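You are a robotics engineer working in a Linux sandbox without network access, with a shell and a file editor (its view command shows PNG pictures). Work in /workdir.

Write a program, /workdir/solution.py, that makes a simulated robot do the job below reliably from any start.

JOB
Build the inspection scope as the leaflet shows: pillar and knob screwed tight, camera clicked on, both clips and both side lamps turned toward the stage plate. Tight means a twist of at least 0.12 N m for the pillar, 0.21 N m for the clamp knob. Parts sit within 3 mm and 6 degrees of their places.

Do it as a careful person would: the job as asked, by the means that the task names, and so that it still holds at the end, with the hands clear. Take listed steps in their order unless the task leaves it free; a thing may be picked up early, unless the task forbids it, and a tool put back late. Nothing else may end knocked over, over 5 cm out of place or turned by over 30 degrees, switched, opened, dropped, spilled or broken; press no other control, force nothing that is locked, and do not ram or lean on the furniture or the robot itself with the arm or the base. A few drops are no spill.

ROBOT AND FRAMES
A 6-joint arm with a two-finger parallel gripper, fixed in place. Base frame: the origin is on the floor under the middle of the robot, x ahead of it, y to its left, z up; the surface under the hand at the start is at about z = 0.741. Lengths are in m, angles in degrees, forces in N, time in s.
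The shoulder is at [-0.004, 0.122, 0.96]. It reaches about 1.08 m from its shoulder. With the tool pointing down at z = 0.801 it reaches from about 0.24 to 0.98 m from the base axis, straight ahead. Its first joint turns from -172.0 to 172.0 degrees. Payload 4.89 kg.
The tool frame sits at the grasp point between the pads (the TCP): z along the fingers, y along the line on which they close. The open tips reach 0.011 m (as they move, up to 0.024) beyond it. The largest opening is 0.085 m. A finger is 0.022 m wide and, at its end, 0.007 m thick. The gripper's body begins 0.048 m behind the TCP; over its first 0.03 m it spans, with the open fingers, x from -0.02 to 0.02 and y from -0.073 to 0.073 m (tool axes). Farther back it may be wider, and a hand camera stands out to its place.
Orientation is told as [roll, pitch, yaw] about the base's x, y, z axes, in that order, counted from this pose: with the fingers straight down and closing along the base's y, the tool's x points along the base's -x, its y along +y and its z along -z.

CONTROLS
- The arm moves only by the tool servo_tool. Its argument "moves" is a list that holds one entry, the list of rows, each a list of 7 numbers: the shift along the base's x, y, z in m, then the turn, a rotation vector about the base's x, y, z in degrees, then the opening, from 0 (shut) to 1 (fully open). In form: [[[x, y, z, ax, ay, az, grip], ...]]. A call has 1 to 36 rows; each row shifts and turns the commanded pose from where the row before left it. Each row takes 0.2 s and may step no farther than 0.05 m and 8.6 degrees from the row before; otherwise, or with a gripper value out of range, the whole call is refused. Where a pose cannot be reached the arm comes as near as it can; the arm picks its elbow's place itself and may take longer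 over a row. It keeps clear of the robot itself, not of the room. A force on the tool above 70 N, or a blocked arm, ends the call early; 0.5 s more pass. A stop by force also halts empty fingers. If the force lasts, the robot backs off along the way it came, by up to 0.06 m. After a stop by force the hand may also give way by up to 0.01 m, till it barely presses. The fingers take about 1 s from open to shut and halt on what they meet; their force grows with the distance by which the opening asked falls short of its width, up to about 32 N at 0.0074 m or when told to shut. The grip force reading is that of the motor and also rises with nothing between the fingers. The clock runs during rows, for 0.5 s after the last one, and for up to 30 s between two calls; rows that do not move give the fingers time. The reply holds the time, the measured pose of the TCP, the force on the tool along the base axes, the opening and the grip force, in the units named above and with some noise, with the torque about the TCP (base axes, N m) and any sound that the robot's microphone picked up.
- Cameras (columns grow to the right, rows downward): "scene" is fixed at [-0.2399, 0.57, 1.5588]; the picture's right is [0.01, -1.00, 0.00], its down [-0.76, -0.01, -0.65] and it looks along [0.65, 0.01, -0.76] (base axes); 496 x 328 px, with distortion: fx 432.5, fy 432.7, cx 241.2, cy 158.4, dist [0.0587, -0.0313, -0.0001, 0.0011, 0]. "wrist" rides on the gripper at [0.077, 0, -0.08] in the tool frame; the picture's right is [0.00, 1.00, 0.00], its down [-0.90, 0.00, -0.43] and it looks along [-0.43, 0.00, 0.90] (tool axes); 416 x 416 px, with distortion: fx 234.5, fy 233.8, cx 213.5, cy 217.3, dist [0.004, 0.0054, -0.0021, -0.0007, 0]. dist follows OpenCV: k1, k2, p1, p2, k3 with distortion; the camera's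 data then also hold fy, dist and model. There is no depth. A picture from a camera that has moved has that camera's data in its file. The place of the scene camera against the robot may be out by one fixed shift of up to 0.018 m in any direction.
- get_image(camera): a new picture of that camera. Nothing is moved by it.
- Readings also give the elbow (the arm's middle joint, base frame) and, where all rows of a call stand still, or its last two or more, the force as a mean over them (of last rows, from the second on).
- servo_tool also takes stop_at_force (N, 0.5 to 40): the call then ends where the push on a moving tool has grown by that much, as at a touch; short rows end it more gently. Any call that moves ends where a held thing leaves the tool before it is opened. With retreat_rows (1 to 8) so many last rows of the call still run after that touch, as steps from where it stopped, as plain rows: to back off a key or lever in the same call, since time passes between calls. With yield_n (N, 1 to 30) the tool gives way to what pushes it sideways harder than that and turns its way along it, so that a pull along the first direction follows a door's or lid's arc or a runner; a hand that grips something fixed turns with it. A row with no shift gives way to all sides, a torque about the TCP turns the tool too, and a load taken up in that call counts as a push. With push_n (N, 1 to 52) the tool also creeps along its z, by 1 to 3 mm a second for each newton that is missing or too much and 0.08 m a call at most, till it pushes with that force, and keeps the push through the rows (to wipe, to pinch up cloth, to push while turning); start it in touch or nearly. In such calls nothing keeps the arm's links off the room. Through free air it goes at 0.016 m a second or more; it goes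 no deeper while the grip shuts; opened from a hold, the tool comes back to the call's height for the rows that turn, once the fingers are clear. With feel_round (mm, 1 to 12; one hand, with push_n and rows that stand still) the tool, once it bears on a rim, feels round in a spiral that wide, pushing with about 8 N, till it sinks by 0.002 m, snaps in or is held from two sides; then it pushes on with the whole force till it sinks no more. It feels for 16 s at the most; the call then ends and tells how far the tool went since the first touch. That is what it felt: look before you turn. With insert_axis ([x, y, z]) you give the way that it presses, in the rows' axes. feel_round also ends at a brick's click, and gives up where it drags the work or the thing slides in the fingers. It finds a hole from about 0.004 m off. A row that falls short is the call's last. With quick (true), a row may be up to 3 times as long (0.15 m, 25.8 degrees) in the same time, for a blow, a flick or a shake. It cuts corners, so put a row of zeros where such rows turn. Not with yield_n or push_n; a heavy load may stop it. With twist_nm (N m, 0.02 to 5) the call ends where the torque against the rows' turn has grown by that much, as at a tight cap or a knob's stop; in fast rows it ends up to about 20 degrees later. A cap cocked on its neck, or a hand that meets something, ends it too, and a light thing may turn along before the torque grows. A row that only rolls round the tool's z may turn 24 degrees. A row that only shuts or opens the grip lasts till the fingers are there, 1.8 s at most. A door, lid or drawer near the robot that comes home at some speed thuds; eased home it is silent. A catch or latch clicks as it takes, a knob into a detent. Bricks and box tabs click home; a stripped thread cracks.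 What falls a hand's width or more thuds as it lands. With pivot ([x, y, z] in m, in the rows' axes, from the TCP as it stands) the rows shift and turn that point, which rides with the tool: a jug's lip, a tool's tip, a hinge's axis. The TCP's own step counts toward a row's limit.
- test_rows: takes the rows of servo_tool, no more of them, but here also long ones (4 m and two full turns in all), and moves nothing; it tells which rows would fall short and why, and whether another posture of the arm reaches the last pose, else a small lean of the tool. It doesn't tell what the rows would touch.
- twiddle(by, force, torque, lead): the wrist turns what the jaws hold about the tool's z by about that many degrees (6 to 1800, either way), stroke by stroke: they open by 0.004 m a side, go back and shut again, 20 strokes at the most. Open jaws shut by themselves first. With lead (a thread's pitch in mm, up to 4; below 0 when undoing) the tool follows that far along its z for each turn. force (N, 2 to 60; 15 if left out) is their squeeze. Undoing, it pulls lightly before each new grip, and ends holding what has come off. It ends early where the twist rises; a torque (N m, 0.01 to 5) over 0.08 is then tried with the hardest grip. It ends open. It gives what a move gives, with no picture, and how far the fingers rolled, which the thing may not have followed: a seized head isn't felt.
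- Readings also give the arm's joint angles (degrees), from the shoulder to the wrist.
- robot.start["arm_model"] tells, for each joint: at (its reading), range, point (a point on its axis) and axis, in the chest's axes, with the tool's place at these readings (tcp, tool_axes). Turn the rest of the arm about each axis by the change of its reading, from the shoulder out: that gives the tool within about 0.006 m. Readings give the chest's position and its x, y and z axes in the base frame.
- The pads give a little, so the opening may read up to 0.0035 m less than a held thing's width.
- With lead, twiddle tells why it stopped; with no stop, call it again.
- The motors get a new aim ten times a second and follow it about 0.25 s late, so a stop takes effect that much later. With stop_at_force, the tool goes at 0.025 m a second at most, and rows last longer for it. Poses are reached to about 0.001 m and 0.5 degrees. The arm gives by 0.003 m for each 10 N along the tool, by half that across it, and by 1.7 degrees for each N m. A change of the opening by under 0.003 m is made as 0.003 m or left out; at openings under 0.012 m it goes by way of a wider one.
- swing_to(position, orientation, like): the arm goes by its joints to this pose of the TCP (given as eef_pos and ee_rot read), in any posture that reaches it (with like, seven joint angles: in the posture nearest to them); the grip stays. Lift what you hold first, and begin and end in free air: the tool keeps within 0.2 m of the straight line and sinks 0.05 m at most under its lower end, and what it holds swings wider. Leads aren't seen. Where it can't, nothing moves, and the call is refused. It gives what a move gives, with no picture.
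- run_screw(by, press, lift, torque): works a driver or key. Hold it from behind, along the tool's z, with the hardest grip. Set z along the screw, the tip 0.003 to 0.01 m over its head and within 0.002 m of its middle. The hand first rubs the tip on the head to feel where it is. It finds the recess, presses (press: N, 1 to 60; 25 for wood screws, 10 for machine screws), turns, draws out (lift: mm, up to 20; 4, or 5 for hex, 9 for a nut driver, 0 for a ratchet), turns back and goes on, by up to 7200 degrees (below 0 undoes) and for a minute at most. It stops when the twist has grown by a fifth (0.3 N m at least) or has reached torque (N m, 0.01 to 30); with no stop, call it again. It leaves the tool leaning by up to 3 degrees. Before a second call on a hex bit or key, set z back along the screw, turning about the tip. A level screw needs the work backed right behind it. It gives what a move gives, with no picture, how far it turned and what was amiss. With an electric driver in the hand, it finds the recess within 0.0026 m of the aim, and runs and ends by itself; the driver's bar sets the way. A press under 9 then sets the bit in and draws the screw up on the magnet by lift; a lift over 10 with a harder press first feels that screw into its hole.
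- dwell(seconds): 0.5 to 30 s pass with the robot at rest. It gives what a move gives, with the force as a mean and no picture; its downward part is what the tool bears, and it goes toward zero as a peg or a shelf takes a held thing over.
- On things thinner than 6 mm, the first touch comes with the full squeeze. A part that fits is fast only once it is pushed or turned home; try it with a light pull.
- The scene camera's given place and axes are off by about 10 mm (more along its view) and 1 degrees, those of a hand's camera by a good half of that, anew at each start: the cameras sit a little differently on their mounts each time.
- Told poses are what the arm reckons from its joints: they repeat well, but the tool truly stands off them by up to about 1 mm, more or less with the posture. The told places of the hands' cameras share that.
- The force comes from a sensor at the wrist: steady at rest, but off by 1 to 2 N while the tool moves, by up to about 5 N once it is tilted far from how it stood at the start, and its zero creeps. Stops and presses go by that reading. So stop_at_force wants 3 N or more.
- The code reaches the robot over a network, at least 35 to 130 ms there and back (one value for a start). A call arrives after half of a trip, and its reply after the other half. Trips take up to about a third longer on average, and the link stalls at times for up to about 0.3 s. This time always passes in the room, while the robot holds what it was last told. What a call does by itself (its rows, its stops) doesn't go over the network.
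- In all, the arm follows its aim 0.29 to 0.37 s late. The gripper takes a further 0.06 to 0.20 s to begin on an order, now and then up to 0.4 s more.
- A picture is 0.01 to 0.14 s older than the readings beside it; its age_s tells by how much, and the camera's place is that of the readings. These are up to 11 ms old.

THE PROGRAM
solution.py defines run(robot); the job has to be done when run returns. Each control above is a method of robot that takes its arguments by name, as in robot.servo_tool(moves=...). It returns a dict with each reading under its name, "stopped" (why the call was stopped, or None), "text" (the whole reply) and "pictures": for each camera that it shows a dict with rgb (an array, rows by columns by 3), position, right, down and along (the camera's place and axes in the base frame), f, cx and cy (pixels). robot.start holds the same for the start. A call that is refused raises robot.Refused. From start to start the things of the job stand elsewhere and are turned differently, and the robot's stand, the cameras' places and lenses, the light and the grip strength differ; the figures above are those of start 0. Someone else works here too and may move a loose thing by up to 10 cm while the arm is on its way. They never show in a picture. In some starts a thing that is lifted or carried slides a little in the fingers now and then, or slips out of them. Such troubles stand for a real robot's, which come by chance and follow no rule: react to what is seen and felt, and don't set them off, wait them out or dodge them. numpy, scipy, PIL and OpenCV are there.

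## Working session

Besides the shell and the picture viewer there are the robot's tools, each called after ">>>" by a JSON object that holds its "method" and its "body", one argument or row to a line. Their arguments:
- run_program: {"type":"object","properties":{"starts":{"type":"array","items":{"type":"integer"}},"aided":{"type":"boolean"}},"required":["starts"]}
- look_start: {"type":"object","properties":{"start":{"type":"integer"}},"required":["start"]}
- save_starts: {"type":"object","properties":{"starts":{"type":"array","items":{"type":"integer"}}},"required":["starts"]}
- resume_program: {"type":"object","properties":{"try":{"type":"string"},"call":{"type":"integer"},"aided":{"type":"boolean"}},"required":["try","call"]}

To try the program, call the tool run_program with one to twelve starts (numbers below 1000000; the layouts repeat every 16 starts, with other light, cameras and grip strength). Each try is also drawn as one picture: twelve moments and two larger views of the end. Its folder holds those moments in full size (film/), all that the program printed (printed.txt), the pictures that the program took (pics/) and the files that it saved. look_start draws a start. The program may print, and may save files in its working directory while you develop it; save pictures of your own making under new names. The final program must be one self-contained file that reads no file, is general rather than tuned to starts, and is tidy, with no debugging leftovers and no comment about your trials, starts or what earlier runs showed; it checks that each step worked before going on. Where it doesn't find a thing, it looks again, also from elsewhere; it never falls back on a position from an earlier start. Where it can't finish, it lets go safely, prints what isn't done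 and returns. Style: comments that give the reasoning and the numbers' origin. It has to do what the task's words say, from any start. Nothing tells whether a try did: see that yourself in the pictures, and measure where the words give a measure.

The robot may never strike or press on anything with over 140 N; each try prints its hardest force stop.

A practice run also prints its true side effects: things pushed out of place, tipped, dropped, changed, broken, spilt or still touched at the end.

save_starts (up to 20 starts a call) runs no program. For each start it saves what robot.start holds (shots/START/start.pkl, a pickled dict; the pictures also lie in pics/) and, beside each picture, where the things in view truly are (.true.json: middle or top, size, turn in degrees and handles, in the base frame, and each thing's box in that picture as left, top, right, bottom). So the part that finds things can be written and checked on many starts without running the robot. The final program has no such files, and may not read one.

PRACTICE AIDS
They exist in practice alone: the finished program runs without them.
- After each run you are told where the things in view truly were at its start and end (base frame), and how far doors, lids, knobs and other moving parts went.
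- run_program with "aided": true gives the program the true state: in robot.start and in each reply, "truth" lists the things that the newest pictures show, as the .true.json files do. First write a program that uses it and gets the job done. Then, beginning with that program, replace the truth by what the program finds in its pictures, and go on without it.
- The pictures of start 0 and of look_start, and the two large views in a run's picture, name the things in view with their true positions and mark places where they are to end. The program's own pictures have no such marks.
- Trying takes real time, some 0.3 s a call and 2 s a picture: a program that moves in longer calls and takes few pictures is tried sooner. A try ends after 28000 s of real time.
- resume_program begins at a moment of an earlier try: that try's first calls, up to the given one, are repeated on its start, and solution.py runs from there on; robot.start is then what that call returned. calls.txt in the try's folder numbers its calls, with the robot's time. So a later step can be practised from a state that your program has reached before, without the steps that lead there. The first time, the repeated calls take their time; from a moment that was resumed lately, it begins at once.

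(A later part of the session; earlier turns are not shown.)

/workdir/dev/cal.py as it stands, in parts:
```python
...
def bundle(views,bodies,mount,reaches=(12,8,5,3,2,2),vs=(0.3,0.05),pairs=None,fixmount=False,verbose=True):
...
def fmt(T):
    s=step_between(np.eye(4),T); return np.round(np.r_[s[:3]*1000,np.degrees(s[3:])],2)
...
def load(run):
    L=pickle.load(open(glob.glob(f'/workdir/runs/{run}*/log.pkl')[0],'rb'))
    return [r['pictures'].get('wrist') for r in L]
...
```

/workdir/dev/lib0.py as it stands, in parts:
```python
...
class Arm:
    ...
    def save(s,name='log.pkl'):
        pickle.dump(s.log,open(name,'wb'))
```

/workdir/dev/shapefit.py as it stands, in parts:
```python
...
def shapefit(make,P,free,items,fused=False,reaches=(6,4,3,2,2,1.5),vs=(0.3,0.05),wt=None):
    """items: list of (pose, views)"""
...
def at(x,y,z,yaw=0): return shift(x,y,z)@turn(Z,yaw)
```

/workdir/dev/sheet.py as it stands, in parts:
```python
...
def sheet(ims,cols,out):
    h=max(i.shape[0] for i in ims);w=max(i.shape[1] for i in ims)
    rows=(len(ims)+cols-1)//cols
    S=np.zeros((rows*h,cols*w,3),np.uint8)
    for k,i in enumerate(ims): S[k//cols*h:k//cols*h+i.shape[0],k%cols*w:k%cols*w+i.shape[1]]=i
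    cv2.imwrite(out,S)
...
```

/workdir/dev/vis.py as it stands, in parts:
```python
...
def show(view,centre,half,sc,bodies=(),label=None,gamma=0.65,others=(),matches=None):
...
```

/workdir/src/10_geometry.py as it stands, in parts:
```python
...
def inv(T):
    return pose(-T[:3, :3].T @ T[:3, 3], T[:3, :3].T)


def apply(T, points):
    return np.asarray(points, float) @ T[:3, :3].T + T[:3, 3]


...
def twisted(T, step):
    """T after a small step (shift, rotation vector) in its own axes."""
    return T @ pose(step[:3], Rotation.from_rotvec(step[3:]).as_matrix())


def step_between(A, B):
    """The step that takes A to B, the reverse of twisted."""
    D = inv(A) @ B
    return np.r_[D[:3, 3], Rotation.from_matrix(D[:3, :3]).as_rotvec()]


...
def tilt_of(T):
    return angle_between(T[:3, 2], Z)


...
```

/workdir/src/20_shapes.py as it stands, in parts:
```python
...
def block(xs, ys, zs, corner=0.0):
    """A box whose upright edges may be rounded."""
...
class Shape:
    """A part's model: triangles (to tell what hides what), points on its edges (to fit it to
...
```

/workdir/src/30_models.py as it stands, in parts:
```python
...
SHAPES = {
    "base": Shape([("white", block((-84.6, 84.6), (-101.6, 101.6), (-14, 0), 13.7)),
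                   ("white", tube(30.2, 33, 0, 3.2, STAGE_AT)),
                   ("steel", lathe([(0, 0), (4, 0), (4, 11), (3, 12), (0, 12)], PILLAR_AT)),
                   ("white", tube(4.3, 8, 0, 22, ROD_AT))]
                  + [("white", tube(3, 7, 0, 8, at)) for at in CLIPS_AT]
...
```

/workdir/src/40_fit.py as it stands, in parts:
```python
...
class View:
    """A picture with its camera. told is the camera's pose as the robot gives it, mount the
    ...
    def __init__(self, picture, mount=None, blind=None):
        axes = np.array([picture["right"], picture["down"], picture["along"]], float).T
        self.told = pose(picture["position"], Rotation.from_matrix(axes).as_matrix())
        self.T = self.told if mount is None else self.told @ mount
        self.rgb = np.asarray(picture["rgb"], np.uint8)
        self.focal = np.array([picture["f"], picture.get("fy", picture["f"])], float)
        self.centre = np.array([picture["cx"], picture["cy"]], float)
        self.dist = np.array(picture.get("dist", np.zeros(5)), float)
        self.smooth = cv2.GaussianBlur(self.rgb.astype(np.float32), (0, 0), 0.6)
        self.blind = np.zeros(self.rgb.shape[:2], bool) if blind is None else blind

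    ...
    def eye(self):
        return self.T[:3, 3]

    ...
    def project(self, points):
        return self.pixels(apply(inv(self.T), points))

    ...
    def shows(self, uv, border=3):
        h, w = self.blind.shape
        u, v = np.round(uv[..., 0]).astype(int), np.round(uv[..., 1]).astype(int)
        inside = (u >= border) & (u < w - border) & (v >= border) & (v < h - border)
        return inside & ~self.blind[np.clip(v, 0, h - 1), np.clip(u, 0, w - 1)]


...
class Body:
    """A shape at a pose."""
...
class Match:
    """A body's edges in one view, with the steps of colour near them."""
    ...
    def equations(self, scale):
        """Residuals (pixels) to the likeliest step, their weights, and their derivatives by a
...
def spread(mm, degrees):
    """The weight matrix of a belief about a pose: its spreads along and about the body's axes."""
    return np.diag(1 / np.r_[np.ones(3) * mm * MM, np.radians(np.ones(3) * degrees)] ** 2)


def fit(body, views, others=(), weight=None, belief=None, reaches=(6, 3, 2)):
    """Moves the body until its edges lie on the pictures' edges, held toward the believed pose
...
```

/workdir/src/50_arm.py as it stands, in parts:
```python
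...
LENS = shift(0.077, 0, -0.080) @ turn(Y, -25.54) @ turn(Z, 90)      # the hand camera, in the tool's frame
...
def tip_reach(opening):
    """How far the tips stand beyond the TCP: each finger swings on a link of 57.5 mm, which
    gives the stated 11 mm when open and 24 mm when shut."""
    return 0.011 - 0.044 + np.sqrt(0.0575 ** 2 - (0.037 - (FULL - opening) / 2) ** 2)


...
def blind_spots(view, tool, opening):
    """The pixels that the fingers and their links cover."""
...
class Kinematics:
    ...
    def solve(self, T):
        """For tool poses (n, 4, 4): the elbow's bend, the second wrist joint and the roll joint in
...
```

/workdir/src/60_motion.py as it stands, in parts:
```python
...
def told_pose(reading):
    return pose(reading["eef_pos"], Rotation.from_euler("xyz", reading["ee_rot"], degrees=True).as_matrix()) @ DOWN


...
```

>>> {"method": "run_program", "body": {
  "starts": [0,2,10,11,12,13,14,15],
  "aided": true
}}

```text
start 0: the program ran to its end; ended at 109 s after 60 calls; force stops 0; side effects: none; picture: runs/009_start0/film.png
truly, at the start (base frame, m): scope base middle [0.487, 0.727, 0.76], turned -45.0 degrees; stage plate middle [0.318, 0.658, 0.746], turned 103.0 degrees; stage clip middle [0.341, 0.613, 0.747], turned -172.0 degrees; side lamp middle [0.411, 0.426, 0.749], turned 148.0 degrees; stage clip middle [0.508, 0.482, 0.755], turned -67.0 degrees; side lamp middle [0.532, 0.607, 0.75], turned 100.0 degrees; guide rod middle [0.71, 0.557, 0.813], turned -45.0 degrees; long sleeve middle [0.695, 0.501, 0.777], turned -159.0 degrees; short sleeve middle [0.401, 0.601, 0.757], turned 150.0 degrees; ring lamp middle [0.359, 0.861, 0.751], turned 132.0 degrees; lens arm middle [0.2, 0.905, 0.753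], turned -94.0 degrees; top washer middle [0.607, 0.363, 0.757], turned -45.0 degrees; zoom lens middle [0.205, 0.747, 0.789], turned -32.0 degrees; camera adapter middle [0.819, 0.596, 0.762], turned 77.0 degrees; pillar middle [0.755, 0.512, 0.821], turned -45.0 degrees; clamp knob middle [0.378, 0.497, 0.755], turned -176.0 degrees
truly, at the end (base frame, m): scope base middle [0.487, 0.727, 0.76], turned -45.0 degrees; stage plate middle [0.318, 0.658, 0.746], turned 103.0 degrees; stage clip middle [0.341, 0.613, 0.747], turned -172.0 degrees; side lamp middle [0.411, 0.426, 0.749], turned 148.0 degrees; stage clip middle [0.508, 0.482, 0.755], turned -67.0 degrees; side lamp middle [0.532, 0.607, 0.75], turned 100.0 degrees; guide rod middle [0.71, 0.557, 0.813], turned -45.0 degrees; short sleeve middle [0.401, 0.601, 0.757], turned 150.0 degrees; ring lamp middle [0.359, 0.861, 0.751], turned 132.0 degrees; lens arm middle [0.2, 0.905, 0.753], turned -94.0 degrees; zoom lens middle [0.205, 0.747, 0.789], turned -32.0 degrees; camera adapter middle [0.819, 0.596, 0.762], turned 77.0 degrees; clamp knob middle [0.378, 0.497, 0.755], turned -176.0 degrees; video camera middle [0.636, 0.284, 0.764], turned 143.0 degrees; parts board middle [0.622, 0.503, 0.755], turned -45.0 degrees
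29 pictures 108.9

start 2: the program ran to its end; ended at 107 s after 60 calls; force stops 0; side effects: none; picture: runs/009_start2/film.png
truly, at the start (base frame, m): scope base middle [0.511, 0.671, 0.76], turned -45.0 degrees; stage plate middle [0.343, 0.877, 0.746], turned 138.0 degrees; stage clip middle [0.749, 0.32, 0.745], turned 63.0 degrees; side lamp middle [0.691, 0.261, 0.747], turned 104.0 degrees; stage clip middle [0.348, 0.513, 0.75], turned 148.0 degrees; side lamp middle [0.765, 0.386, 0.753], turned 19.0 degrees; guide rod middle [0.745, 0.522, 0.813], turned -45.0 degrees; long sleeve middle [0.623, 0.393, 0.777], turned 114.0 degrees; short sleeve middle [0.898, 0.633, 0.757], turned -20.0 degrees; ring lamp middle [0.424, 0.925, 0.751], turned 42.0 degrees; lens arm middle [0.182, 0.807, 0.753], turned 160.0 degrees; top washer middle [0.642, 0.328, 0.757], turned -45.0 degrees; zoom lens middle [0.411, 0.76, 0.789], turned -79.0 degrees; camera adapter middle [0.552, 0.334, 0.758], turned -45.0 degrees; pillar middle [0.79, 0.477, 0.821], turned -45.0 degrees; clamp knob middle [0.478, 0.389, 0.755], turned 115.0 degrees
truly, at the end (base frame, m): scope base middle [0.511, 0.671, 0.76], turned -45.0 degrees; stage plate middle [0.343, 0.877, 0.746], turned 138.0 degrees; stage clip middle [0.749, 0.32, 0.745], turned 63.0 degrees; side lamp middle [0.691, 0.261, 0.747], turned 104.0 degrees; stage clip middle [0.348, 0.513, 0.75], turned 148.0 degrees; side lamp middle [0.765, 0.386, 0.753], turned 19.0 degrees; guide rod middle [0.745, 0.522, 0.813], turned -45.0 degrees; long sleeve middle [0.623, 0.393, 0.777], turned 114.0 degrees; short sleeve middle [0.898, 0.633, 0.757], turned -20.0 degrees; ring lamp middle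 [0.424, 0.925, 0.751], turned 42.0 degrees; lens arm middle [0.182, 0.807, 0.753], turned 160.0 degrees; top washer middle [0.642, 0.328, 0.757], turned -45.0 degrees; zoom lens middle [0.411, 0.76, 0.789], turned -79.0 degrees; pillar middle [0.79, 0.477, 0.821], turned -45.0 degrees; clamp knob middle [0.499, 0.375, 0.756], turned 93.0 degrees; video camera middle [0.678, 0.724, 0.765], turned 123.0 degrees
29 pictures 107.3

start 10: the program ran to its end; ended at 110 s after 60 calls; force stops 0; side effects: none; picture: runs/009_start10/film.png
truly, at the start (base frame, m): scope base middle [0.488, 0.695, 0.76], turned -41.0 degrees; stage plate middle [0.292, 0.633, 0.746], turned 101.0 degrees; stage clip middle [0.472, 0.376, 0.749], turned -158.0 degrees; side lamp middle [0.68, 0.346, 0.749], turned 142.0 degrees; stage clip middle [0.444, 0.48, 0.752], turned 10.0 degrees; side lamp middle [0.691, 0.652, 0.752], turned 75.0 degrees; guide rod middle [0.71, 0.557, 0.813], turned -45.0 degrees; long sleeve middle [0.722, 0.439, 0.777], turned 108.0 degrees; short sleeve middle [0.649, 0.543, 0.762], turned 68.0 degrees; ring lamp middle [0.35, 0.791, 0.751], turned -50.0 degrees; lens arm middle [0.315, 0.92, 0.753], turned -26.0 degrees; top washer middle [0.607, 0.363, 0.757], turned -45.0 degrees; zoom lens middle [0.198, 0.769, 0.789], turned 103.0 degrees; camera adapter middle [0.374, 0.543, 0.762], turned -174.0 degrees; pillar middle [0.755, 0.512, 0.821], turned -45.0 degrees; clamp knob middle [0.602, 0.486, 0.76], turned 131.0 degrees
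truly, at the end (base frame, m): scope base middle [0.488, 0.695, 0.76], turned -41.0 degrees; stage plate middle [0.292, 0.633, 0.746], turned 101.0 degrees; stage clip middle [0.472, 0.376, 0.749], turned -158.0 degrees; side lamp middle [0.68, 0.346, 0.749], turned 142.0 degrees; stage clip middle [0.444, 0.48, 0.752], turned 10.0 degrees; side lamp middle [0.691, 0.652, 0.752], turned 75.0 degrees; guide rod middle [0.71, 0.557, 0.813], turned -45.0 degrees; short sleeve middle [0.649, 0.543, 0.762], turned 68.0 degrees; ring lamp middle [0.35, 0.791, 0.751], turned -50.0 degrees; lens arm middle [0.315, 0.92, 0.753], turned -26.0 degrees; top washer middle [0.607, 0.363, 0.757], turned -45.0 degrees; zoom lens middle [0.198, 0.769, 0.789], turned 103.0 degrees; camera adapter middle [0.374, 0.543, 0.762], turned -174.0 degrees; pillar middle [0.755, 0.512, 0.821], turned -45.0 degrees; clamp knob middle [0.602, 0.486, 0.76], turned 131.0 degrees; video camera middle [0.824, 0.569, 0.765], turned -115.0 degrees
29 pictures 110.3

start 11: the program ran to its end; ended at 106 s after 60 calls; force stops 0; side effects: none; picture: runs/009_start11/film.png
truly, at the start (base frame, m): scope base middle [0.411, 0.624, 0.76], turned -39.0 degrees; stage plate middle [0.142, 0.61, 0.746], turned 46.0 degrees; stage clip middle [0.454, 0.314, 0.75], turned 103.0 degrees; side lamp middle [0.2, 0.585, 0.749], turned -146.0 degrees; stage clip middle [0.752, 0.544, 0.75], turned -139.0 degrees; side lamp middle [0.293, 0.482, 0.749], turned 13.0 degrees; guide rod middle [0.639, 0.487, 0.813], turned -45.0 degrees; long sleeve middle [0.418, 0.826, 0.772], turned -157.0 degrees; short sleeve middle [0.637, 0.584, 0.757], turned 61.0 degrees; ring lamp middle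 [0.266, 0.876, 0.751], turned -155.0 degrees; lens arm middle [0.086, 0.768, 0.753], turned -20.0 degrees; top washer middle [0.536, 0.293, 0.757], turned -45.0 degrees; zoom lens middle [0.177, 0.698, 0.789], turned -120.0 degrees; camera adapter middle [0.559, 0.349, 0.767], turned 19.0 degrees; pillar middle [0.684, 0.442, 0.821], turned -45.0 degrees; clamp knob middle [0.473, 0.404, 0.76], turned 173.0 degrees
truly, at the end (base frame, m): scope base middle [0.411, 0.624, 0.76], turned -39.0 degrees; stage plate middle [0.142, 0.61, 0.746], turned 46.0 degrees; side lamp middle [0.2, 0.585, 0.749], turned -146.0 degrees; stage clip middle [0.752, 0.544, 0.75], turned -139.0 degrees; side lamp middle [0.293, 0.482, 0.749], turned 13.0 degrees; guide rod middle [0.639, 0.487, 0.813], turned -45.0 degrees; long sleeve middle [0.418, 0.826, 0.772], turned -157.0 degrees; short sleeve middle [0.637, 0.584, 0.757], turned 61.0 degrees; ring lamp middle [0.266, 0.876, 0.751], turned -155.0 degrees; lens arm middle [0.086, 0.768, 0.753], turned -20.0 degrees; zoom lens middle [0.177, 0.698, 0.789], turned -120.0 degrees; pillar middle [0.684, 0.442, 0.821], turned -45.0 degrees; video camera middle [0.652, 0.297, 0.764], turned -5.0 degrees; parts board middle [0.551, 0.432, 0.755], turned -45.0 degrees; leaflet middle [0.571, 0.887, 0.875], turned -47.0 degrees
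29 pictures 105.5

start 12: the program ran to its end; ended at 101 s after 60 calls; force stops 0; side effects: none; picture: runs/009_start12/film.png
truly, at the start (base frame, m): scope base middle [0.593, 0.678, 0.76], turned -54.0 degrees; stage plate middle [0.497, 0.491, 0.746], turned -133.0 degrees; stage clip middle [0.674, 0.209, 0.75], turned 49.0 degrees; side lamp middle [0.749, 0.25, 0.747], turned 111.0 degrees; stage clip middle [0.441, 0.598, 0.75], turned 134.0 degrees; side lamp middle [0.775, 0.321, 0.75], turned -76.0 degrees; guide rod middle [0.781, 0.486, 0.813], turned -45.0 degrees; long sleeve middle [0.868, 0.574, 0.772], turned -117.0 degrees; short sleeve middle [0.54, 0.309, 0.757], turned 23.0 degrees; ring lamp middle [0.4, 0.753, 0.751], turned -55.0 degrees; lens arm middle [0.392, 0.935, 0.753], turned 163.0 degrees; top washer middle [0.677, 0.293, 0.757], turned -45.0 degrees; zoom lens middle [0.318, 0.599, 0.789], turned 15.0 degrees; camera adapter middle [0.616, 0.256, 0.762], turned 13.0 degrees; pillar middle [0.826, 0.441, 0.821], turned -45.0 degrees; clamp knob middle [0.402, 0.486, 0.755], turned -44.0 degrees
truly, at the end (base frame, m): scope base middle [0.593, 0.678, 0.76], turned -54.0 degrees; stage plate middle [0.497, 0.491, 0.746], turned -133.0 degrees; stage clip middle [0.441, 0.598, 0.75], turned 134.0 degrees; guide rod middle [0.781, 0.486, 0.813], turned -45.0 degrees; long sleeve middle [0.868, 0.574, 0.772], turned -117.0 degrees; short sleeve middle [0.54, 0.309, 0.757], turned 23.0 degrees; ring lamp middle [0.4, 0.753, 0.751], turned -55.0 degrees; lens arm middle [0.392, 0.935, 0.753], turned 163.0 degrees; zoom lens middle [0.318, 0.599, 0.789], turned 15.0 degrees; pillar middle [0.826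, 0.441, 0.821], turned -45.0 degrees; clamp knob middle [0.402, 0.486, 0.755], turned -44.0 degrees; video camera middle [0.654, 0.45, 0.77], turned 115.0 degrees; parts board middle [0.692, 0.432, 0.755], turned -45.0 degrees; leaflet middle [0.697, 0.912, 0.875], turned -43.0 degrees
29 pictures 101.0

start 13: the program ran to its end; ended at 112 s after 60 calls; force stops 0; side effects: none; picture: runs/009_start13/film.png
truly, at the start (base frame, m): scope base middle [0.476, 0.613, 0.76], turned -47.0 degrees; stage plate middle [0.311, 0.96, 0.746], turned -89.0 degrees; stage clip middle [0.407, 0.456, 0.75], turned -91.0 degrees; side lamp middle [0.53, 0.79, 0.749], turned 82.0 degrees; stage clip middle [0.47, 0.349, 0.75], turned 119.0 degrees; side lamp middle [0.718, 0.597, 0.749], turned -159.0 degrees; guide rod middle [0.71, 0.486, 0.813], turned -45.0 degrees; long sleeve middle [0.725, 0.406, 0.777], turned 133.0 degrees; short sleeve middle [0.76, 0.356, 0.757], turned 29.0 degrees; ring lamp middle [0.325, 0.748, 0.751], turned -18.0 degrees; lens arm middle [0.137, 0.798, 0.753], turned 127.0 degrees; top washer middle [0.607, 0.293, 0.757], turned -45.0 degrees; zoom lens middle [0.328, 0.523, 0.789], turned 20.0 degrees; camera adapter middle [0.829, 0.461, 0.758], turned 120.0 degrees; pillar middle [0.755, 0.441, 0.821], turned -45.0 degrees; clamp knob middle [0.588, 0.447, 0.76], turned -169.0 degrees
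truly, at the end (base frame, m): scope base middle [0.476, 0.613, 0.76], turned -47.0 degrees; stage plate middle [0.311, 0.96, 0.746], turned -89.0 degrees; stage clip middle [0.407, 0.456, 0.75], turned -91.0 degrees; side lamp middle [0.53, 0.79, 0.749], turned 82.0 degrees; stage clip middle [0.47, 0.349, 0.75], turned 119.0 degrees; side lamp middle [0.718, 0.597, 0.749], turned -159.0 degrees; guide rod middle [0.71, 0.486, 0.813], turned -45.0 degrees; long sleeve middle [0.725, 0.406, 0.777], turned 133.0 degrees; short sleeve middle [0.76, 0.356, 0.757], turned 29.0 degrees; ring lamp middle [0.325, 0.748, 0.751], turned -18.0 degrees; lens arm middle [0.137, 0.798, 0.753], turned 127.0 degrees; top washer middle [0.607, 0.293, 0.757], turned -45.0 degrees; zoom lens middle [0.328, 0.523, 0.789], turned 20.0 degrees; camera adapter middle [0.829, 0.461, 0.758], turned 120.0 degrees; pillar middle [0.755, 0.441, 0.821], turned -45.0 degrees; clamp knob middle [0.588, 0.447, 0.76], turned -169.0 degrees
29 pictures 111.9

start 14: the program ran to its end; ended at 110 s after 60 calls; force stops 0; side effects: none; picture: runs/009_start14/film.png
truly, at the start (base frame, m): scope base middle [0.512, 0.585, 0.76], turned -46.0 degrees; stage plate middle [0.392, 0.47, 0.746], turned -45.0 degrees; stage clip middle [0.458, 0.36, 0.75], turned -13.0 degrees; side lamp middle [0.212, 0.616, 0.749], turned 159.0 degrees; stage clip middle [0.296, 0.463, 0.745], turned 133.0 degrees; side lamp middle [0.647, 0.322, 0.754], turned -53.0 degrees; guide rod middle [0.753, 0.458, 0.813], turned -41.0 degrees; long sleeve middle [0.601, 0.47, 0.777], turned 115.0 degrees; short sleeve middle [0.828, 0.539, 0.757], turned 137.0 degrees; ring lamp middle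 [0.372, 0.704, 0.751], turned 174.0 degrees; lens arm middle [0.24, 0.839, 0.753], turned 9.0 degrees; top washer middle [0.664, 0.257, 0.757], turned -41.0 degrees; zoom lens middle [0.193, 0.711, 0.789], turned -152.0 degrees; camera adapter middle [0.755, 0.574, 0.762], turned -132.0 degrees; pillar middle [0.802, 0.416, 0.821], turned -41.0 degrees; clamp knob middle [0.704, 0.339, 0.76], turned -86.0 degrees
truly, at the end (base frame, m): scope base middle [0.512, 0.585, 0.76], turned -46.0 degrees; stage plate middle [0.392, 0.47, 0.746], turned -45.0 degrees; stage clip middle [0.458, 0.36, 0.75], turned -13.0 degrees; side lamp middle [0.212, 0.616, 0.749], turned 159.0 degrees; stage clip middle [0.296, 0.463, 0.745], turned 133.0 degrees; guide rod middle [0.753, 0.458, 0.813], turned -41.0 degrees; long sleeve middle [0.601, 0.47, 0.777], turned 115.0 degrees; short sleeve middle [0.828, 0.539, 0.757], turned 137.0 degrees; ring lamp middle [0.372, 0.704, 0.751], turned 174.0 degrees; lens arm middle [0.24, 0.839, 0.753], turned 9.0 degrees; top washer middle [0.664, 0.257, 0.757], turned -41.0 degrees; zoom lens middle [0.193, 0.711, 0.789], turned -152.0 degrees; camera adapter middle [0.755, 0.574, 0.762], turned -132.0 degrees; pillar middle [0.802, 0.416, 0.821], turned -41.0 degrees; video camera middle [0.545, 0.251, 0.765], turned 161.0 degrees; thumb nut middle [0.088, 0.88, 0.749], turned -45.0 degrees
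29 pictures 109.6

start 15: the program ran to its end; ended at 103 s after 60 calls; force stops 0; side effects: none; picture: runs/009_start15/film.png
truly, at the start (base frame, m): scope base middle [0.365, 0.676, 0.76], turned 132.0 degrees; stage plate middle [0.124, 0.831, 0.746], turned -42.0 degrees; stage clip middle [0.729, 0.464, 0.749], turned -23.0 degrees; side lamp middle [0.563, 0.71, 0.749], turned 31.0 degrees; stage clip middle [0.474, 0.345, 0.75], turned 12.0 degrees; side lamp middle [0.349, 0.449, 0.748], turned -64.0 degrees; guide rod middle [0.639, 0.557, 0.813], turned -45.0 degrees; long sleeve middle [0.526, 0.777, 0.772], turned 35.0 degrees; short sleeve middle [0.525, 0.287, 0.757], turned 1.0 degrees; ring lamp middle [0.271, 0.801, 0.751], turned -50.0 degrees; lens arm middle [0.199, 0.922, 0.753], turned -166.0 degrees; top washer middle [0.536, 0.363, 0.757], turned -45.0 degrees; zoom lens middle [0.102, 0.741, 0.789], turned -26.0 degrees; camera adapter middle [0.564, 0.559, 0.767], turned -21.0 degrees; pillar middle [0.684, 0.512, 0.821], turned -45.0 degrees; clamp knob middle [0.708, 0.624, 0.755], turned -79.0 degrees
truly, at the end (base frame, m): scope base middle [0.365, 0.676, 0.76], turned 132.0 degrees; stage plate middle [0.124, 0.831, 0.746], turned -42.0 degrees; stage clip middle [0.729, 0.464, 0.749], turned -23.0 degrees; side lamp middle [0.563, 0.71, 0.749], turned 31.0 degrees; stage clip middle [0.474, 0.345, 0.75], turned 12.0 degrees; side lamp middle [0.349, 0.449, 0.748], turned -64.0 degrees; guide rod middle [0.639, 0.557, 0.813], turned -45.0 degrees; long sleeve middle [0.526, 0.777, 0.772], turned 35.0 degrees; short sleeve middle [0.525, 0.287, 0.757], turned 1.0 degrees; ring lamp middle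 [0.271, 0.801, 0.751], turned -50.0 degrees; lens arm middle [0.199, 0.922, 0.753], turned -166.0 degrees; top washer middle [0.536, 0.363, 0.757], turned -45.0 degrees; zoom lens middle [0.102, 0.741, 0.789], turned -26.0 degrees; camera adapter middle [0.564, 0.559, 0.767], turned -21.0 degrees; pillar middle [0.684, 0.512, 0.821], turned -45.0 degrees; clamp knob middle [0.708, 0.624, 0.755], turned -79.0 degrees
29 pictures 103.1
```

```bash
cd /workdir; cat > dev/data.py <<'E'
exec(open('/workdir/dev/shapefit.py').read())
import os,time
def loadk(k,mount=True):
    L=pickle.load(open(sorted(glob.glob(f'/workdir/runs/00[89]_start{k}/log.pkl'))[-1],'rb'))
    d=np.median([r['picture']['position']-(told_pose(r['last'])@LENS)[:3,3] for r in L['log']],axis=0)
    f=f'/workdir/dev/m/{k}.npy';M=np.load(f) if mount and os.path.exists(f) else np.eye(4)
    V={}
    for r in L['log']:
        p=dict(r['picture']);p['position']=p['position']-d
        v=View(p,M);v.tool=v.told@inv(LENS);v.opening=r['last']['gripper_width'];v.blind=blind_spots(v,v.tool,v.opening);v.tag=r['tag'];v.read=told_pose(r['last'])
        V.setdefault(r['tag'],[]).append(v)
    L['V']=V;L['d']=d;L['M']=M;L['all']=[v for vs in V.values() for v in vs]
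    return L
def truth(L,name): return [t for t in L['things'] if t['name']==name]
E
mkdir -p dev/m; cat > dev/t8.py <<'E'
exec(open('/workdir/dev/data.py').read())
for k in range(16):
    L=loadk(k,False);t=truth(L,'scope base')[0]
    bd=Body(SHAPES['base'],at(*t['centre'][:2],.756,t['yaw']));V=L['V']['base']
    M=bundle(V,[bd],np.eye(4),reaches=(16,12,8,5),vs=(6,0.5),verbose=False);M=bundle(V,[bd],M,vs=(.3,.05),verbose=False)
    D=np.array([fmt(inv(v.told@M)@v.T) for v in V])
    for v in V:v.T=v.told@M
    q=fit(bd,V,reaches=(2,))
    np.save(f'dev/m/{k}.npy',M)
    e=np.array([fmt(inv(v.tool)@v.read) for v in L['all']])
    print(k,fmt(M),'base err',np.round((bd.T[:3,3]-[*t['centre'][:2],.756])*1000,1),'tilt %.2f q %.2f'%(tilt_of(bd.T),q),'d',(L['d']*1000).round(1),'D',D.std(0)[[0,2,3]].round(2),'read',e.std(0)[[0,3]].round(2))
E
python dev/t8.py
```

```text
0 [ 0.56  3.35  3.98 -0.43  0.06  0.59] base err [ 0.2  0.7 -0.2] tilt 0.17 q 0.71 d [ 0.7 -0.4 -0.5] D [0.06 0.14 0.01] read [0.18 0.04]
1 [-0.69  1.27 -5.5   0.27 -0.1  -0.49] base err [-0.4  0.1 -0.3] tilt 0.10 q 0.68 d [ 0.2  0.9 -0.5] D [0.11 0.07 0.01] read [0.16 0.04]
2 [-1.04 -8.94 -9.51  0.35  0.12  0.35] base err [-1.3  1.1 -0.9] tilt 0.11 q 0.62 d [-1.2  0.2 -0.8] D [0.08 0.09 0.01] read [0.2  0.04]
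3 [ 3.92 -2.02 -3.24  0.24 -0.05  0.15] base err [ 0.2 -0.5 -0.4] tilt 0.09 q 0.69 d [-0.1  1.1 -0.7] D [0.05 0.03 0.01] read [0.12 0.03]
4 [  0.66   0.15 -13.41   0.11  -0.2    0.02] base err [-0.8  0.5 -0. ] tilt 0.22 q 0.64 d [ 1.5  0.1 -1.3] D [0.08 0.23 0.02] read [0.24 0.08]
5 [-3.19  0.17  6.58 -0.38  0.03 -0.02] base err [ 0.2  1.4 -0.3] tilt 0.08 q 0.68 d [-0.3  1.  -0.6] D [0.05 0.11 0.02] read [0.09 0.03]
6 [-4.2  -5.33 -8.91 -0.6  -0.33 -0.1 ] base err [-0.3 -0.5 -1.2] tilt 0.20 q 0.62 d [-0.1 -0.7 -0.5] D [0.13 0.3  0.03] read [0.17 0.04]
7 [-2.36 -2.58 -1.22 -0.21 -0.35 -0.04] base err [-0.   0.3 -0.4] tilt 0.09 q 0.71 d [ 0.1  1.2 -0.7] D [0.06 0.06 0.01] read [0.15 0.04]
8 [ 0.53 -7.65  0.43  0.25 -0.24  0.06] base err [-0.3  0.  -2.1] tilt 0.53 q 0.61 d [ 0.6  1.  -0.7] D [0.27 0.5  0.04] read [0.21 0.05]
9 [ 0.03 -2.54 -5.35  0.29 -0.4  -0.34] base err [ 0.1  0.6 -0.3] tilt 0.13 q 0.65 d [-0.6 -0.7 -0.5] D [0.05 0.09 0.01] read [0.17 0.06]
10 [ 0.51  4.68  6.85 -0.13 -0.16 -0.29] base err [ 0.4 -0.3 -0.3] tilt 0.06 q 0.69 d [-0.6 -0.6 -0.4] D [0.08 0.07 0.01] read [0.15 0.04]
11 [ 6.59 -8.01 12.45  0.29  0.32  0.03] base err [ 1.3 -0.7 -0.6] tilt 0.30 q 0.60 d [ 0.1  1.  -0.6] D [0.08 0.24 0.03] read [0.21 0.08]
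12 [ 6.05 -2.97 -2.4  -0.82  0.14 -0.08] base err [-0.3  0.3 -0.8] tilt 0.21 q 0.63 d [ 0.5  0.8 -0.5] D [0.13 0.2  0.02] read [0.2  0.09]
13 [ 7.84 -0.84 10.45 -0.47 -0.36 -0.24] base err [ 0.2  0.7 -0.7] tilt 0.18 q 0.72 d [ 0.7 -0.5 -0.5] D [0.09 0.18 0.02] read [0.15 0.08]
14 [-2.01 -4.28  1.97 -0.21 -0.19  0.21] base err [-0.2 -0.  -0.1] tilt 0.23 q 0.70 d [-0.5  0.8 -0.6] D [0.07 0.15 0.01] read [0.19 0.04]
15 [-2.36 -1.64  8.16 -0.37 -0.23 -0.2 ] base err [ 0.9 -0.5 -0.7] tilt 0.13 q 0.70 d [-1.1  0.1 -0.7] D [0.13 0.11 0.01] read [0.15 0.07]
```

```bash
cd /workdir; cat > dev/t9.py <<'E'
exec(open('/workdir/dev/data.py').read())
def bundle2(views,bodies,mount,reaches,vs,lens=True,W0=None):
    nb=len(bodies);nv=len(views);D=[np.eye(4) for v in views];f0=views[0].focal.copy();c0=views[0].centre.copy();k0=views[0].dist.copy();I=np.zeros(4)
    T0=[b.T for b in bodies]
    for reach in reaches:
        for v,d in zip(views,D): v.T=v.told@mount@d
        ms=[(i,j,Match(v,b,[],reach)) for i,v in enumerate(views) for j,b in enumerate(bodies)]
        for scale in np.geomspace(reach,reach/2.5,4):
            n=6*(1+nb+nv)+4;H=np.zeros((n,n));g=np.zeros(n)
            H[:6,:6]+=spread(10,2);H[-4:,-4:]+=np.diag(1/np.array([.02,3,3,.02])**2)*(1 if lens else 1e10)
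            for j in range(nb): H[6+6*j:12+6*j,6+6*j:12+6*j]+=spread(20,20)
            for i in range(nv):
                k=6*(1+nb+i);W=spread(*vs);H[k:k+6,k:k+6]+=W;g[k:k+6]-=W@step_between(np.eye(4),D[i])
            for i,j,m in ms:
                r,w,Jb,Jc=m.equations(scale);q=m.e.uv-c0
                a=(q*m.e.normal).sum(1)
                idx=np.r_[0:6,6+6*j:12+6*j,6*(1+nb+i):6*(2+nb+i),n-4:n];J=np.c_[Jc,Jb,Jc,a,m.e.normal,a*((q/f0)**2).sum(1)]
                H[np.ix_(idx,idx)]+=(J.T*w)@J;g[idx]+=(J.T*w)@r
            x=np.linalg.solve(H,g);I+=x[-4:]
            mount=twisted(mount,x[:6])
            for j,b in enumerate(bodies): b.T=twisted(b.T,x[6+6*j:12+6*j])
            for i,v in enumerate(views):
                D[i]=twisted(D[i],x[6*(1+nb+i):6*(2+nb+i)]);v.T=v.told@mount@D[i];v.focal=f0*(1+I[0]);v.centre=c0+I[1:3];v.dist=k0+[I[3],0,0,0,0]
    return mount,I,np.sqrt(np.diag(np.linalg.inv(H)))[-4:],np.array([fmt(d) for d in D]),np.mean(np.concatenate([m.equations(1.2)[1] for _,_,m in ms]))
for k in range(16):
    L=loadk(k);t=truth(L,'scope base')[0]
    bd=Body(SHAPES['base'],at(*t['centre'][:2],.756,t['yaw']));V=L['V']['base']+L['V']['survey']
    fit(bd,V)
    q0=bundle2(V,[bd],L['M'],(4,3,2,2),(.2,.05),False)[-1]
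    M,I,sd,D,q=bundle2(V,[bd],L['M'],(4,3,2,2),(.2,.05))
    print(k,fmt(M),'I',I.round(4),'err',np.round((bd.T[:3,3]-[*t['centre'][:2],.756])*1000,1),'tilt %.2f q %.3f %.3f'%(tilt_of(bd.T),q0,q),D[:6].std(0)[[0,2,3]].round(2))
print(sd, V[0].focal,V[0].dist)
E
python dev/t9.py
```

```text
0 [ 0.31  3.78  4.81 -0.15  0.05  0.49] I [-0.0047 -0.4766 -0.9884  0.0027] err [0.2 0.7 0.2] tilt 0.15 q 0.698 0.701 [0.04 0.1  0.01]
1 [-1.    1.35 -4.83  0.4  -0.13 -0.45] I [-0.0036 -0.4542 -0.6415  0.0019] err [-0.5  0.1 -0.1] tilt 0.09 q 0.678 0.679 [0.07 0.05 0.02]
2 [-1.32 -8.58 -9.88  0.4   0.13  0.2 ] I [ 0.     -0.3854 -0.178   0.002 ] err [-1.3  1.  -0.5] tilt 0.13 q 0.609 0.610 [0.06 0.06 0.01]
3 [ 3.64 -1.9  -2.98  0.27 -0.08  0.16] I [-0.0021 -0.4544 -0.1996  0.001 ] err [ 0.1 -0.5 -0.2] tilt 0.06 q 0.678 0.679 [0.04 0.04 0.  ]
4 [ -0.01   0.26 -13.7    0.08  -0.09  -0.23] I [-0.0029 -0.5503 -0.1807  0.0002] err [-1.   0.6  0.5] tilt 0.15 q 0.662 0.665 [0.05 0.1  0.01]
5 [-3.5   0.44  7.13 -0.23  0.04 -0.15] I [-0.0031 -0.4154 -0.3806  0.0015] err [ 0.1  1.5 -0.1] tilt 0.12 q 0.694 0.696 [0.02 0.07 0.04]
6 [ -4.85  -5.26 -10.1   -0.67  -0.22  -0.34] I [-0.0006 -0.4394 -0.1756  0.0011] err [-0.6 -0.4 -0.4] tilt 0.10 q 0.671 0.672 [0.11 0.09 0.01]
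7 [-2.6  -2.32 -0.73 -0.06 -0.39 -0.08] I [-0.0032 -0.4638 -0.5766  0.0019] err [-0.1  0.3 -0.1] tilt 0.11 q 0.706 0.708 [0.04 0.07 0.01]
8 [ 0.3  -6.72 -0.51  0.36 -0.27 -0.03] I [-0.0049 -0.5237 -0.6928  0.0012] err [-0.6  0.1 -0.3] tilt 0.03 q 0.711 0.712 [0.07 0.07 0.01]
9 [-0.29 -2.48 -5.71  0.32 -0.39 -0.46] I [ 0.0011 -0.4292 -0.0872  0.0022] err [ 0.1  0.6 -0.3] tilt 0.15 q 0.621 0.623 [0.05 0.07 0.01]
10 [ 0.32  5.08  7.5   0.08 -0.19 -0.37] I [-0.0041 -0.469  -0.7753  0.0016] err [ 0.4 -0.3  0.1] tilt 0.09 q 0.664 0.665 [0.07 0.06 0.02]
11 [ 6.1  -7.86 12.71  0.41  0.37  0.06] I [-0.0022 -0.5118 -0.5031  0.0023] err [ 1.2 -0.7 -0.3] tilt 0.30 q 0.604 0.605 [0.05 0.19 0.04]
12 [ 5.73 -2.69 -1.56 -0.52  0.15 -0.06] I [-0.0043 -0.3137 -1.0974  0.0028] err [-0.5  0.3 -0.5] tilt 0.19 q 0.653 0.655 [0.09 0.13 0.04]
13 [ 7.42 -0.64 10.98 -0.32 -0.35 -0.34] I [-0.0027 -0.5126 -0.3956  0.001 ] err [ 0.   0.7 -0.6] tilt 0.16 q 0.724 0.726 [0.07 0.14 0.02]
14 [-2.3  -3.96  2.5  -0.09 -0.21  0.16] I [-0.0033 -0.4851 -0.2323  0.0009] err [-0.3  0.   0.1] tilt 0.15 q 0.695 0.696 [0.04 0.12 0.01]
15 [-2.38 -1.63  8.66 -0.24 -0.32 -0.09] I [-0.0022 -0.4332 -0.5904  0.0008] err [ 0.8 -0.5 -0.6] tilt 0.11 q 0.702 0.704 [0.1  0.11 0.02]
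[0.0015 0.2037 0.3252 0.0009] [233.976  233.2776] [ 0.0048  0.0054 -0.0021 -0.0007  0.    ]
```

```bash
cd /workdir; python - <<'E'
s=open('src/40_fit.py').read()
s=s.replace('''picture["cy"]], float)
''','''picture["cy"]], float) - 0.5      # counted from pixel middles
''')
open('src/40_fit.py','w').write(s)
E
cat > dev/t8.py <<'E'
exec(open('/workdir/dev/data.py').read())
for k in range(16):
    L=loadk(k,False);t=truth(L,'scope base')[0]
    bd=Body(SHAPES['base'],at(*t['centre'][:2],.756,t['yaw']));V=L['V']['base']+L['V']['survey']
    M=bundle(V,[bd],np.eye(4),reaches=(16,12,8,5),vs=(6,0.5),verbose=False);M=bundle(V,[bd],M,reaches=(8,5,3,3,2,2,2),vs=(.2,.05),verbose=False)
    np.save(f'dev/m/{k}.npy',M)
    print(k,fmt(M),'base err',np.round((bd.T[:3,3]-[*t['centre'][:2],.756])*1000,1),'tilt %.2f'%(tilt_of(bd.T)))
E
python dev/t8.py; cat > dev/t10.py <<'E'
exec(open('/workdir/dev/data.py').read())
ims=[]
for k in (7,13):
    L=loadk(k)
    for v in [L['V']['base'][0]]+L['V']['fingers']:
        v.blind[:]=0;w=v.opening*500;tip=tip_reach(v.opening)*1000
        S=Shape([('black',block((-11,11),sorted((s*w,s*(w+6.6))),(tip-37.5,tip))) for s in (1,-1)])
        ims.append(show(v,apply(v.tool,(0,-v.opening*.5*(w>15),0.003)),62,5,[Body(S,v.tool)],gamma=0.5,label=round(w*2,1)))
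sheet(ims,3,'v/a.png')
E
python dev/t10.py
```

```text
0 [ 0.31  3.38  4.18 -0.31  0.04  0.5 ] base err [ 0.2  0.7 -0.2] tilt 0.15
1 [-1.    1.03 -5.3   0.33 -0.14 -0.45] base err [-0.5  0.1 -0.4] tilt 0.10
2 [-1.34 -8.81 -9.56  0.43  0.11  0.2 ] base err [-1.3  1.  -0.6] tilt 0.14
3 [ 3.64 -2.32 -3.03  0.28 -0.09  0.15] base err [ 0.1 -0.5 -0.5] tilt 0.06
4 [  0.01  -0.17 -14.     0.1   -0.09  -0.22] base err [-1.   0.5  0.1] tilt 0.16
5 [-3.54  0.07  6.83 -0.26  0.03 -0.14] base err [ 0.1  1.5 -0.3] tilt 0.13
6 [-4.86 -6.84 -5.84 -0.57 -0.27 -0.36] base err [-0.3 -1.  -4.6] tilt 0.19
7 [-2.59 -2.69 -1.04 -0.13 -0.4  -0.08] base err [-0.1  0.3 -0.4] tilt 0.12
8 [ 0.31 -7.21 -1.13  0.26 -0.27 -0.02] base err [-0.6  0.  -0.8] tilt 0.01
9 [-0.35 -2.74 -5.13  0.36 -0.4  -0.46] base err [ 0.1  0.6 -0.2] tilt 0.17
10 [ 0.31  4.73  6.99 -0.02 -0.19 -0.36] base err [ 0.4 -0.3 -0.3] tilt 0.09
11 [ 6.12 -8.18 12.61  0.36  0.36  0.08] base err [ 1.2 -0.7 -0.6] tilt 0.29
12 [ 5.67 -2.98 -2.15 -0.69  0.12 -0.05] base err [-0.5  0.3 -0.8] tilt 0.18
13 [ 7.4  -0.98 10.75 -0.34 -0.34 -0.34] base err [ 0.1  0.7 -0.9] tilt 0.16
14 [-2.3  -4.45  2.25 -0.09 -0.21  0.16] base err [-0.3  0.  -0.3] tilt 0.17
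15 [-2.42 -1.8   8.36 -0.28 -0.32 -0.09] base err [ 0.8 -0.5 -0.7] tilt 0.10
```

View /workdir/v/a.png

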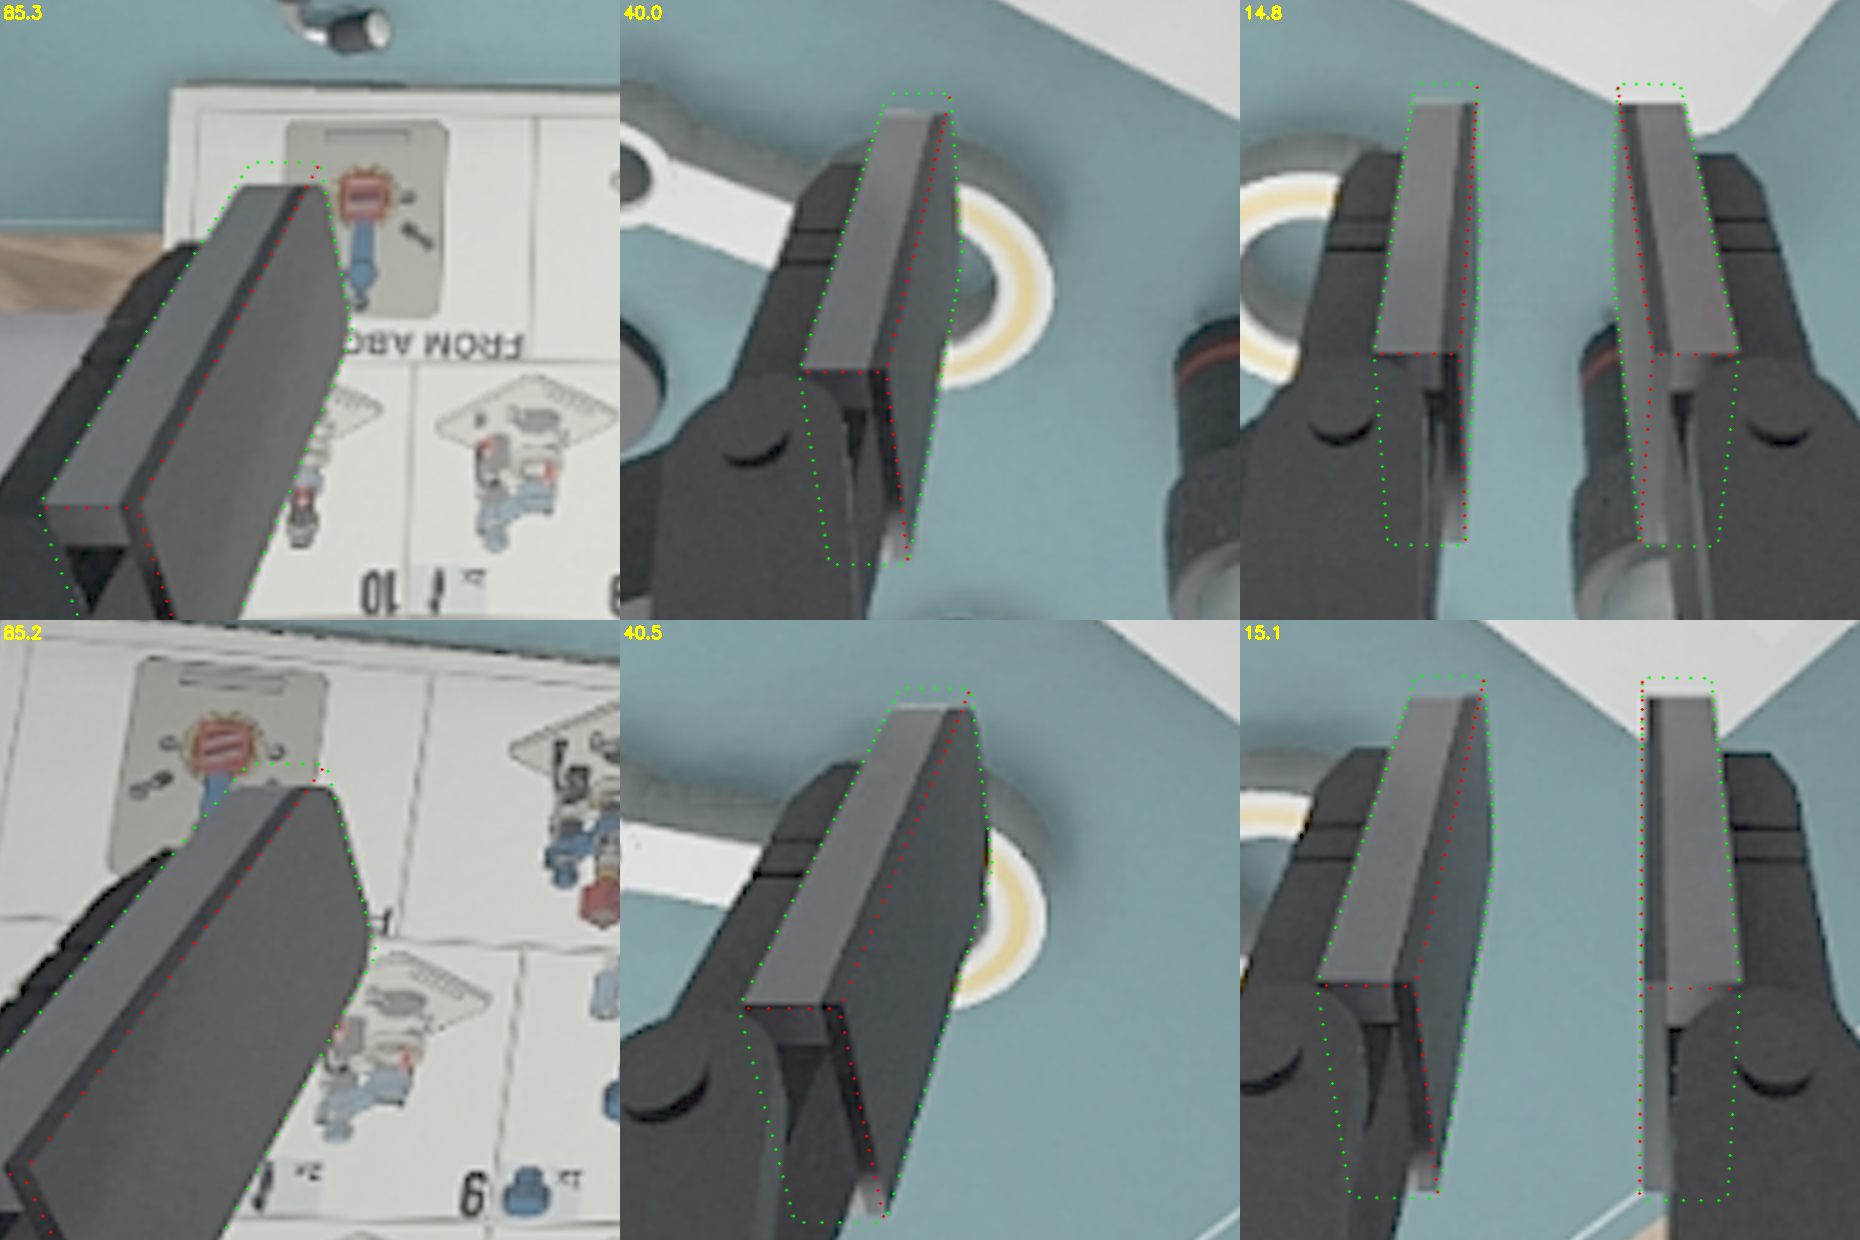

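```bash
cd /workdir; cat > dev/t11.py <<'E'
exec(open('/workdir/dev/data.py').read())
ims=[]
for k in (0,2,14,1,10,15,12):
    L=loadk(k)
    T=sorted(L['things'],key=lambda t:np.arctan2(t['centre'][1],t['centre'][0]))
    for t in truth(L,'stage clip'):
        print(k,t['tilt'],t['foot_top_z'],end='|')
        if t['tilt']==14 and k!=0: continue
        vs=[v for v in L['V'].get('stage clip',[]) if v.shows(v.project(np.array([t['centre']])))[0] and np.linalg.norm(v.eye-t['centre'])<0.25]
        vs.sort(key=lambda v:np.linalg.norm(v.eye-t['centre']))
        for v in vs[:2]: ims.append(show(v,np.array(t['centre']),40,3.6,label=(k,t['tilt'])))
for k in (3,4,5,6,7,8,9,11,13): print(k,[(t['tilt'],t['foot_top_z']) for t in truth(loadk(k),'stage clip')])
sheet(ims[:18],6,'v/a.png')
E
python dev/t11.py
```

```text
0 90 [0.741, 0.753]|0 14 [0.739, 0.77]|2 90 [0.739, 0.751]|2 14 [0.734, 0.765]|14 14 [0.734, 0.765]|14 90 [0.739, 0.751]|1 90 [0.741, 0.753]|1 90 [0.741, 0.753]|10 18 [0.733, 0.765]|10 5 [0.739, 0.764]|15 18 [0.733, 0.765]|15 14 [0.734, 0.765]|12 14 [0.734, 0.765]|12 14 [0.734, 0.765]|3 [(11, [0.734, 0.762]), (14, [0.734, 0.765])]
4 [(6, [0.739, 0.764]), (111, [0.737, 0.76])]
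5 [(14, [0.734, 0.765]), (14, [0.739, 0.77])]
6 [(14, [0.734, 0.765]), (14, [0.732, 0.763])]
7 [(14, [0.734, 0.765]), (14, [0.734, 0.765])]
8 [(14, [0.734, 0.765]), (14, [0.739, 0.77])]
9 [(15, [0.734, 0.765]), (14, [0.734, 0.765])]
11 [(14, [0.734, 0.765]), (14, [0.734, 0.765])]
13 [(14, [0.734, 0.765]), (14, [0.734, 0.765])]
```

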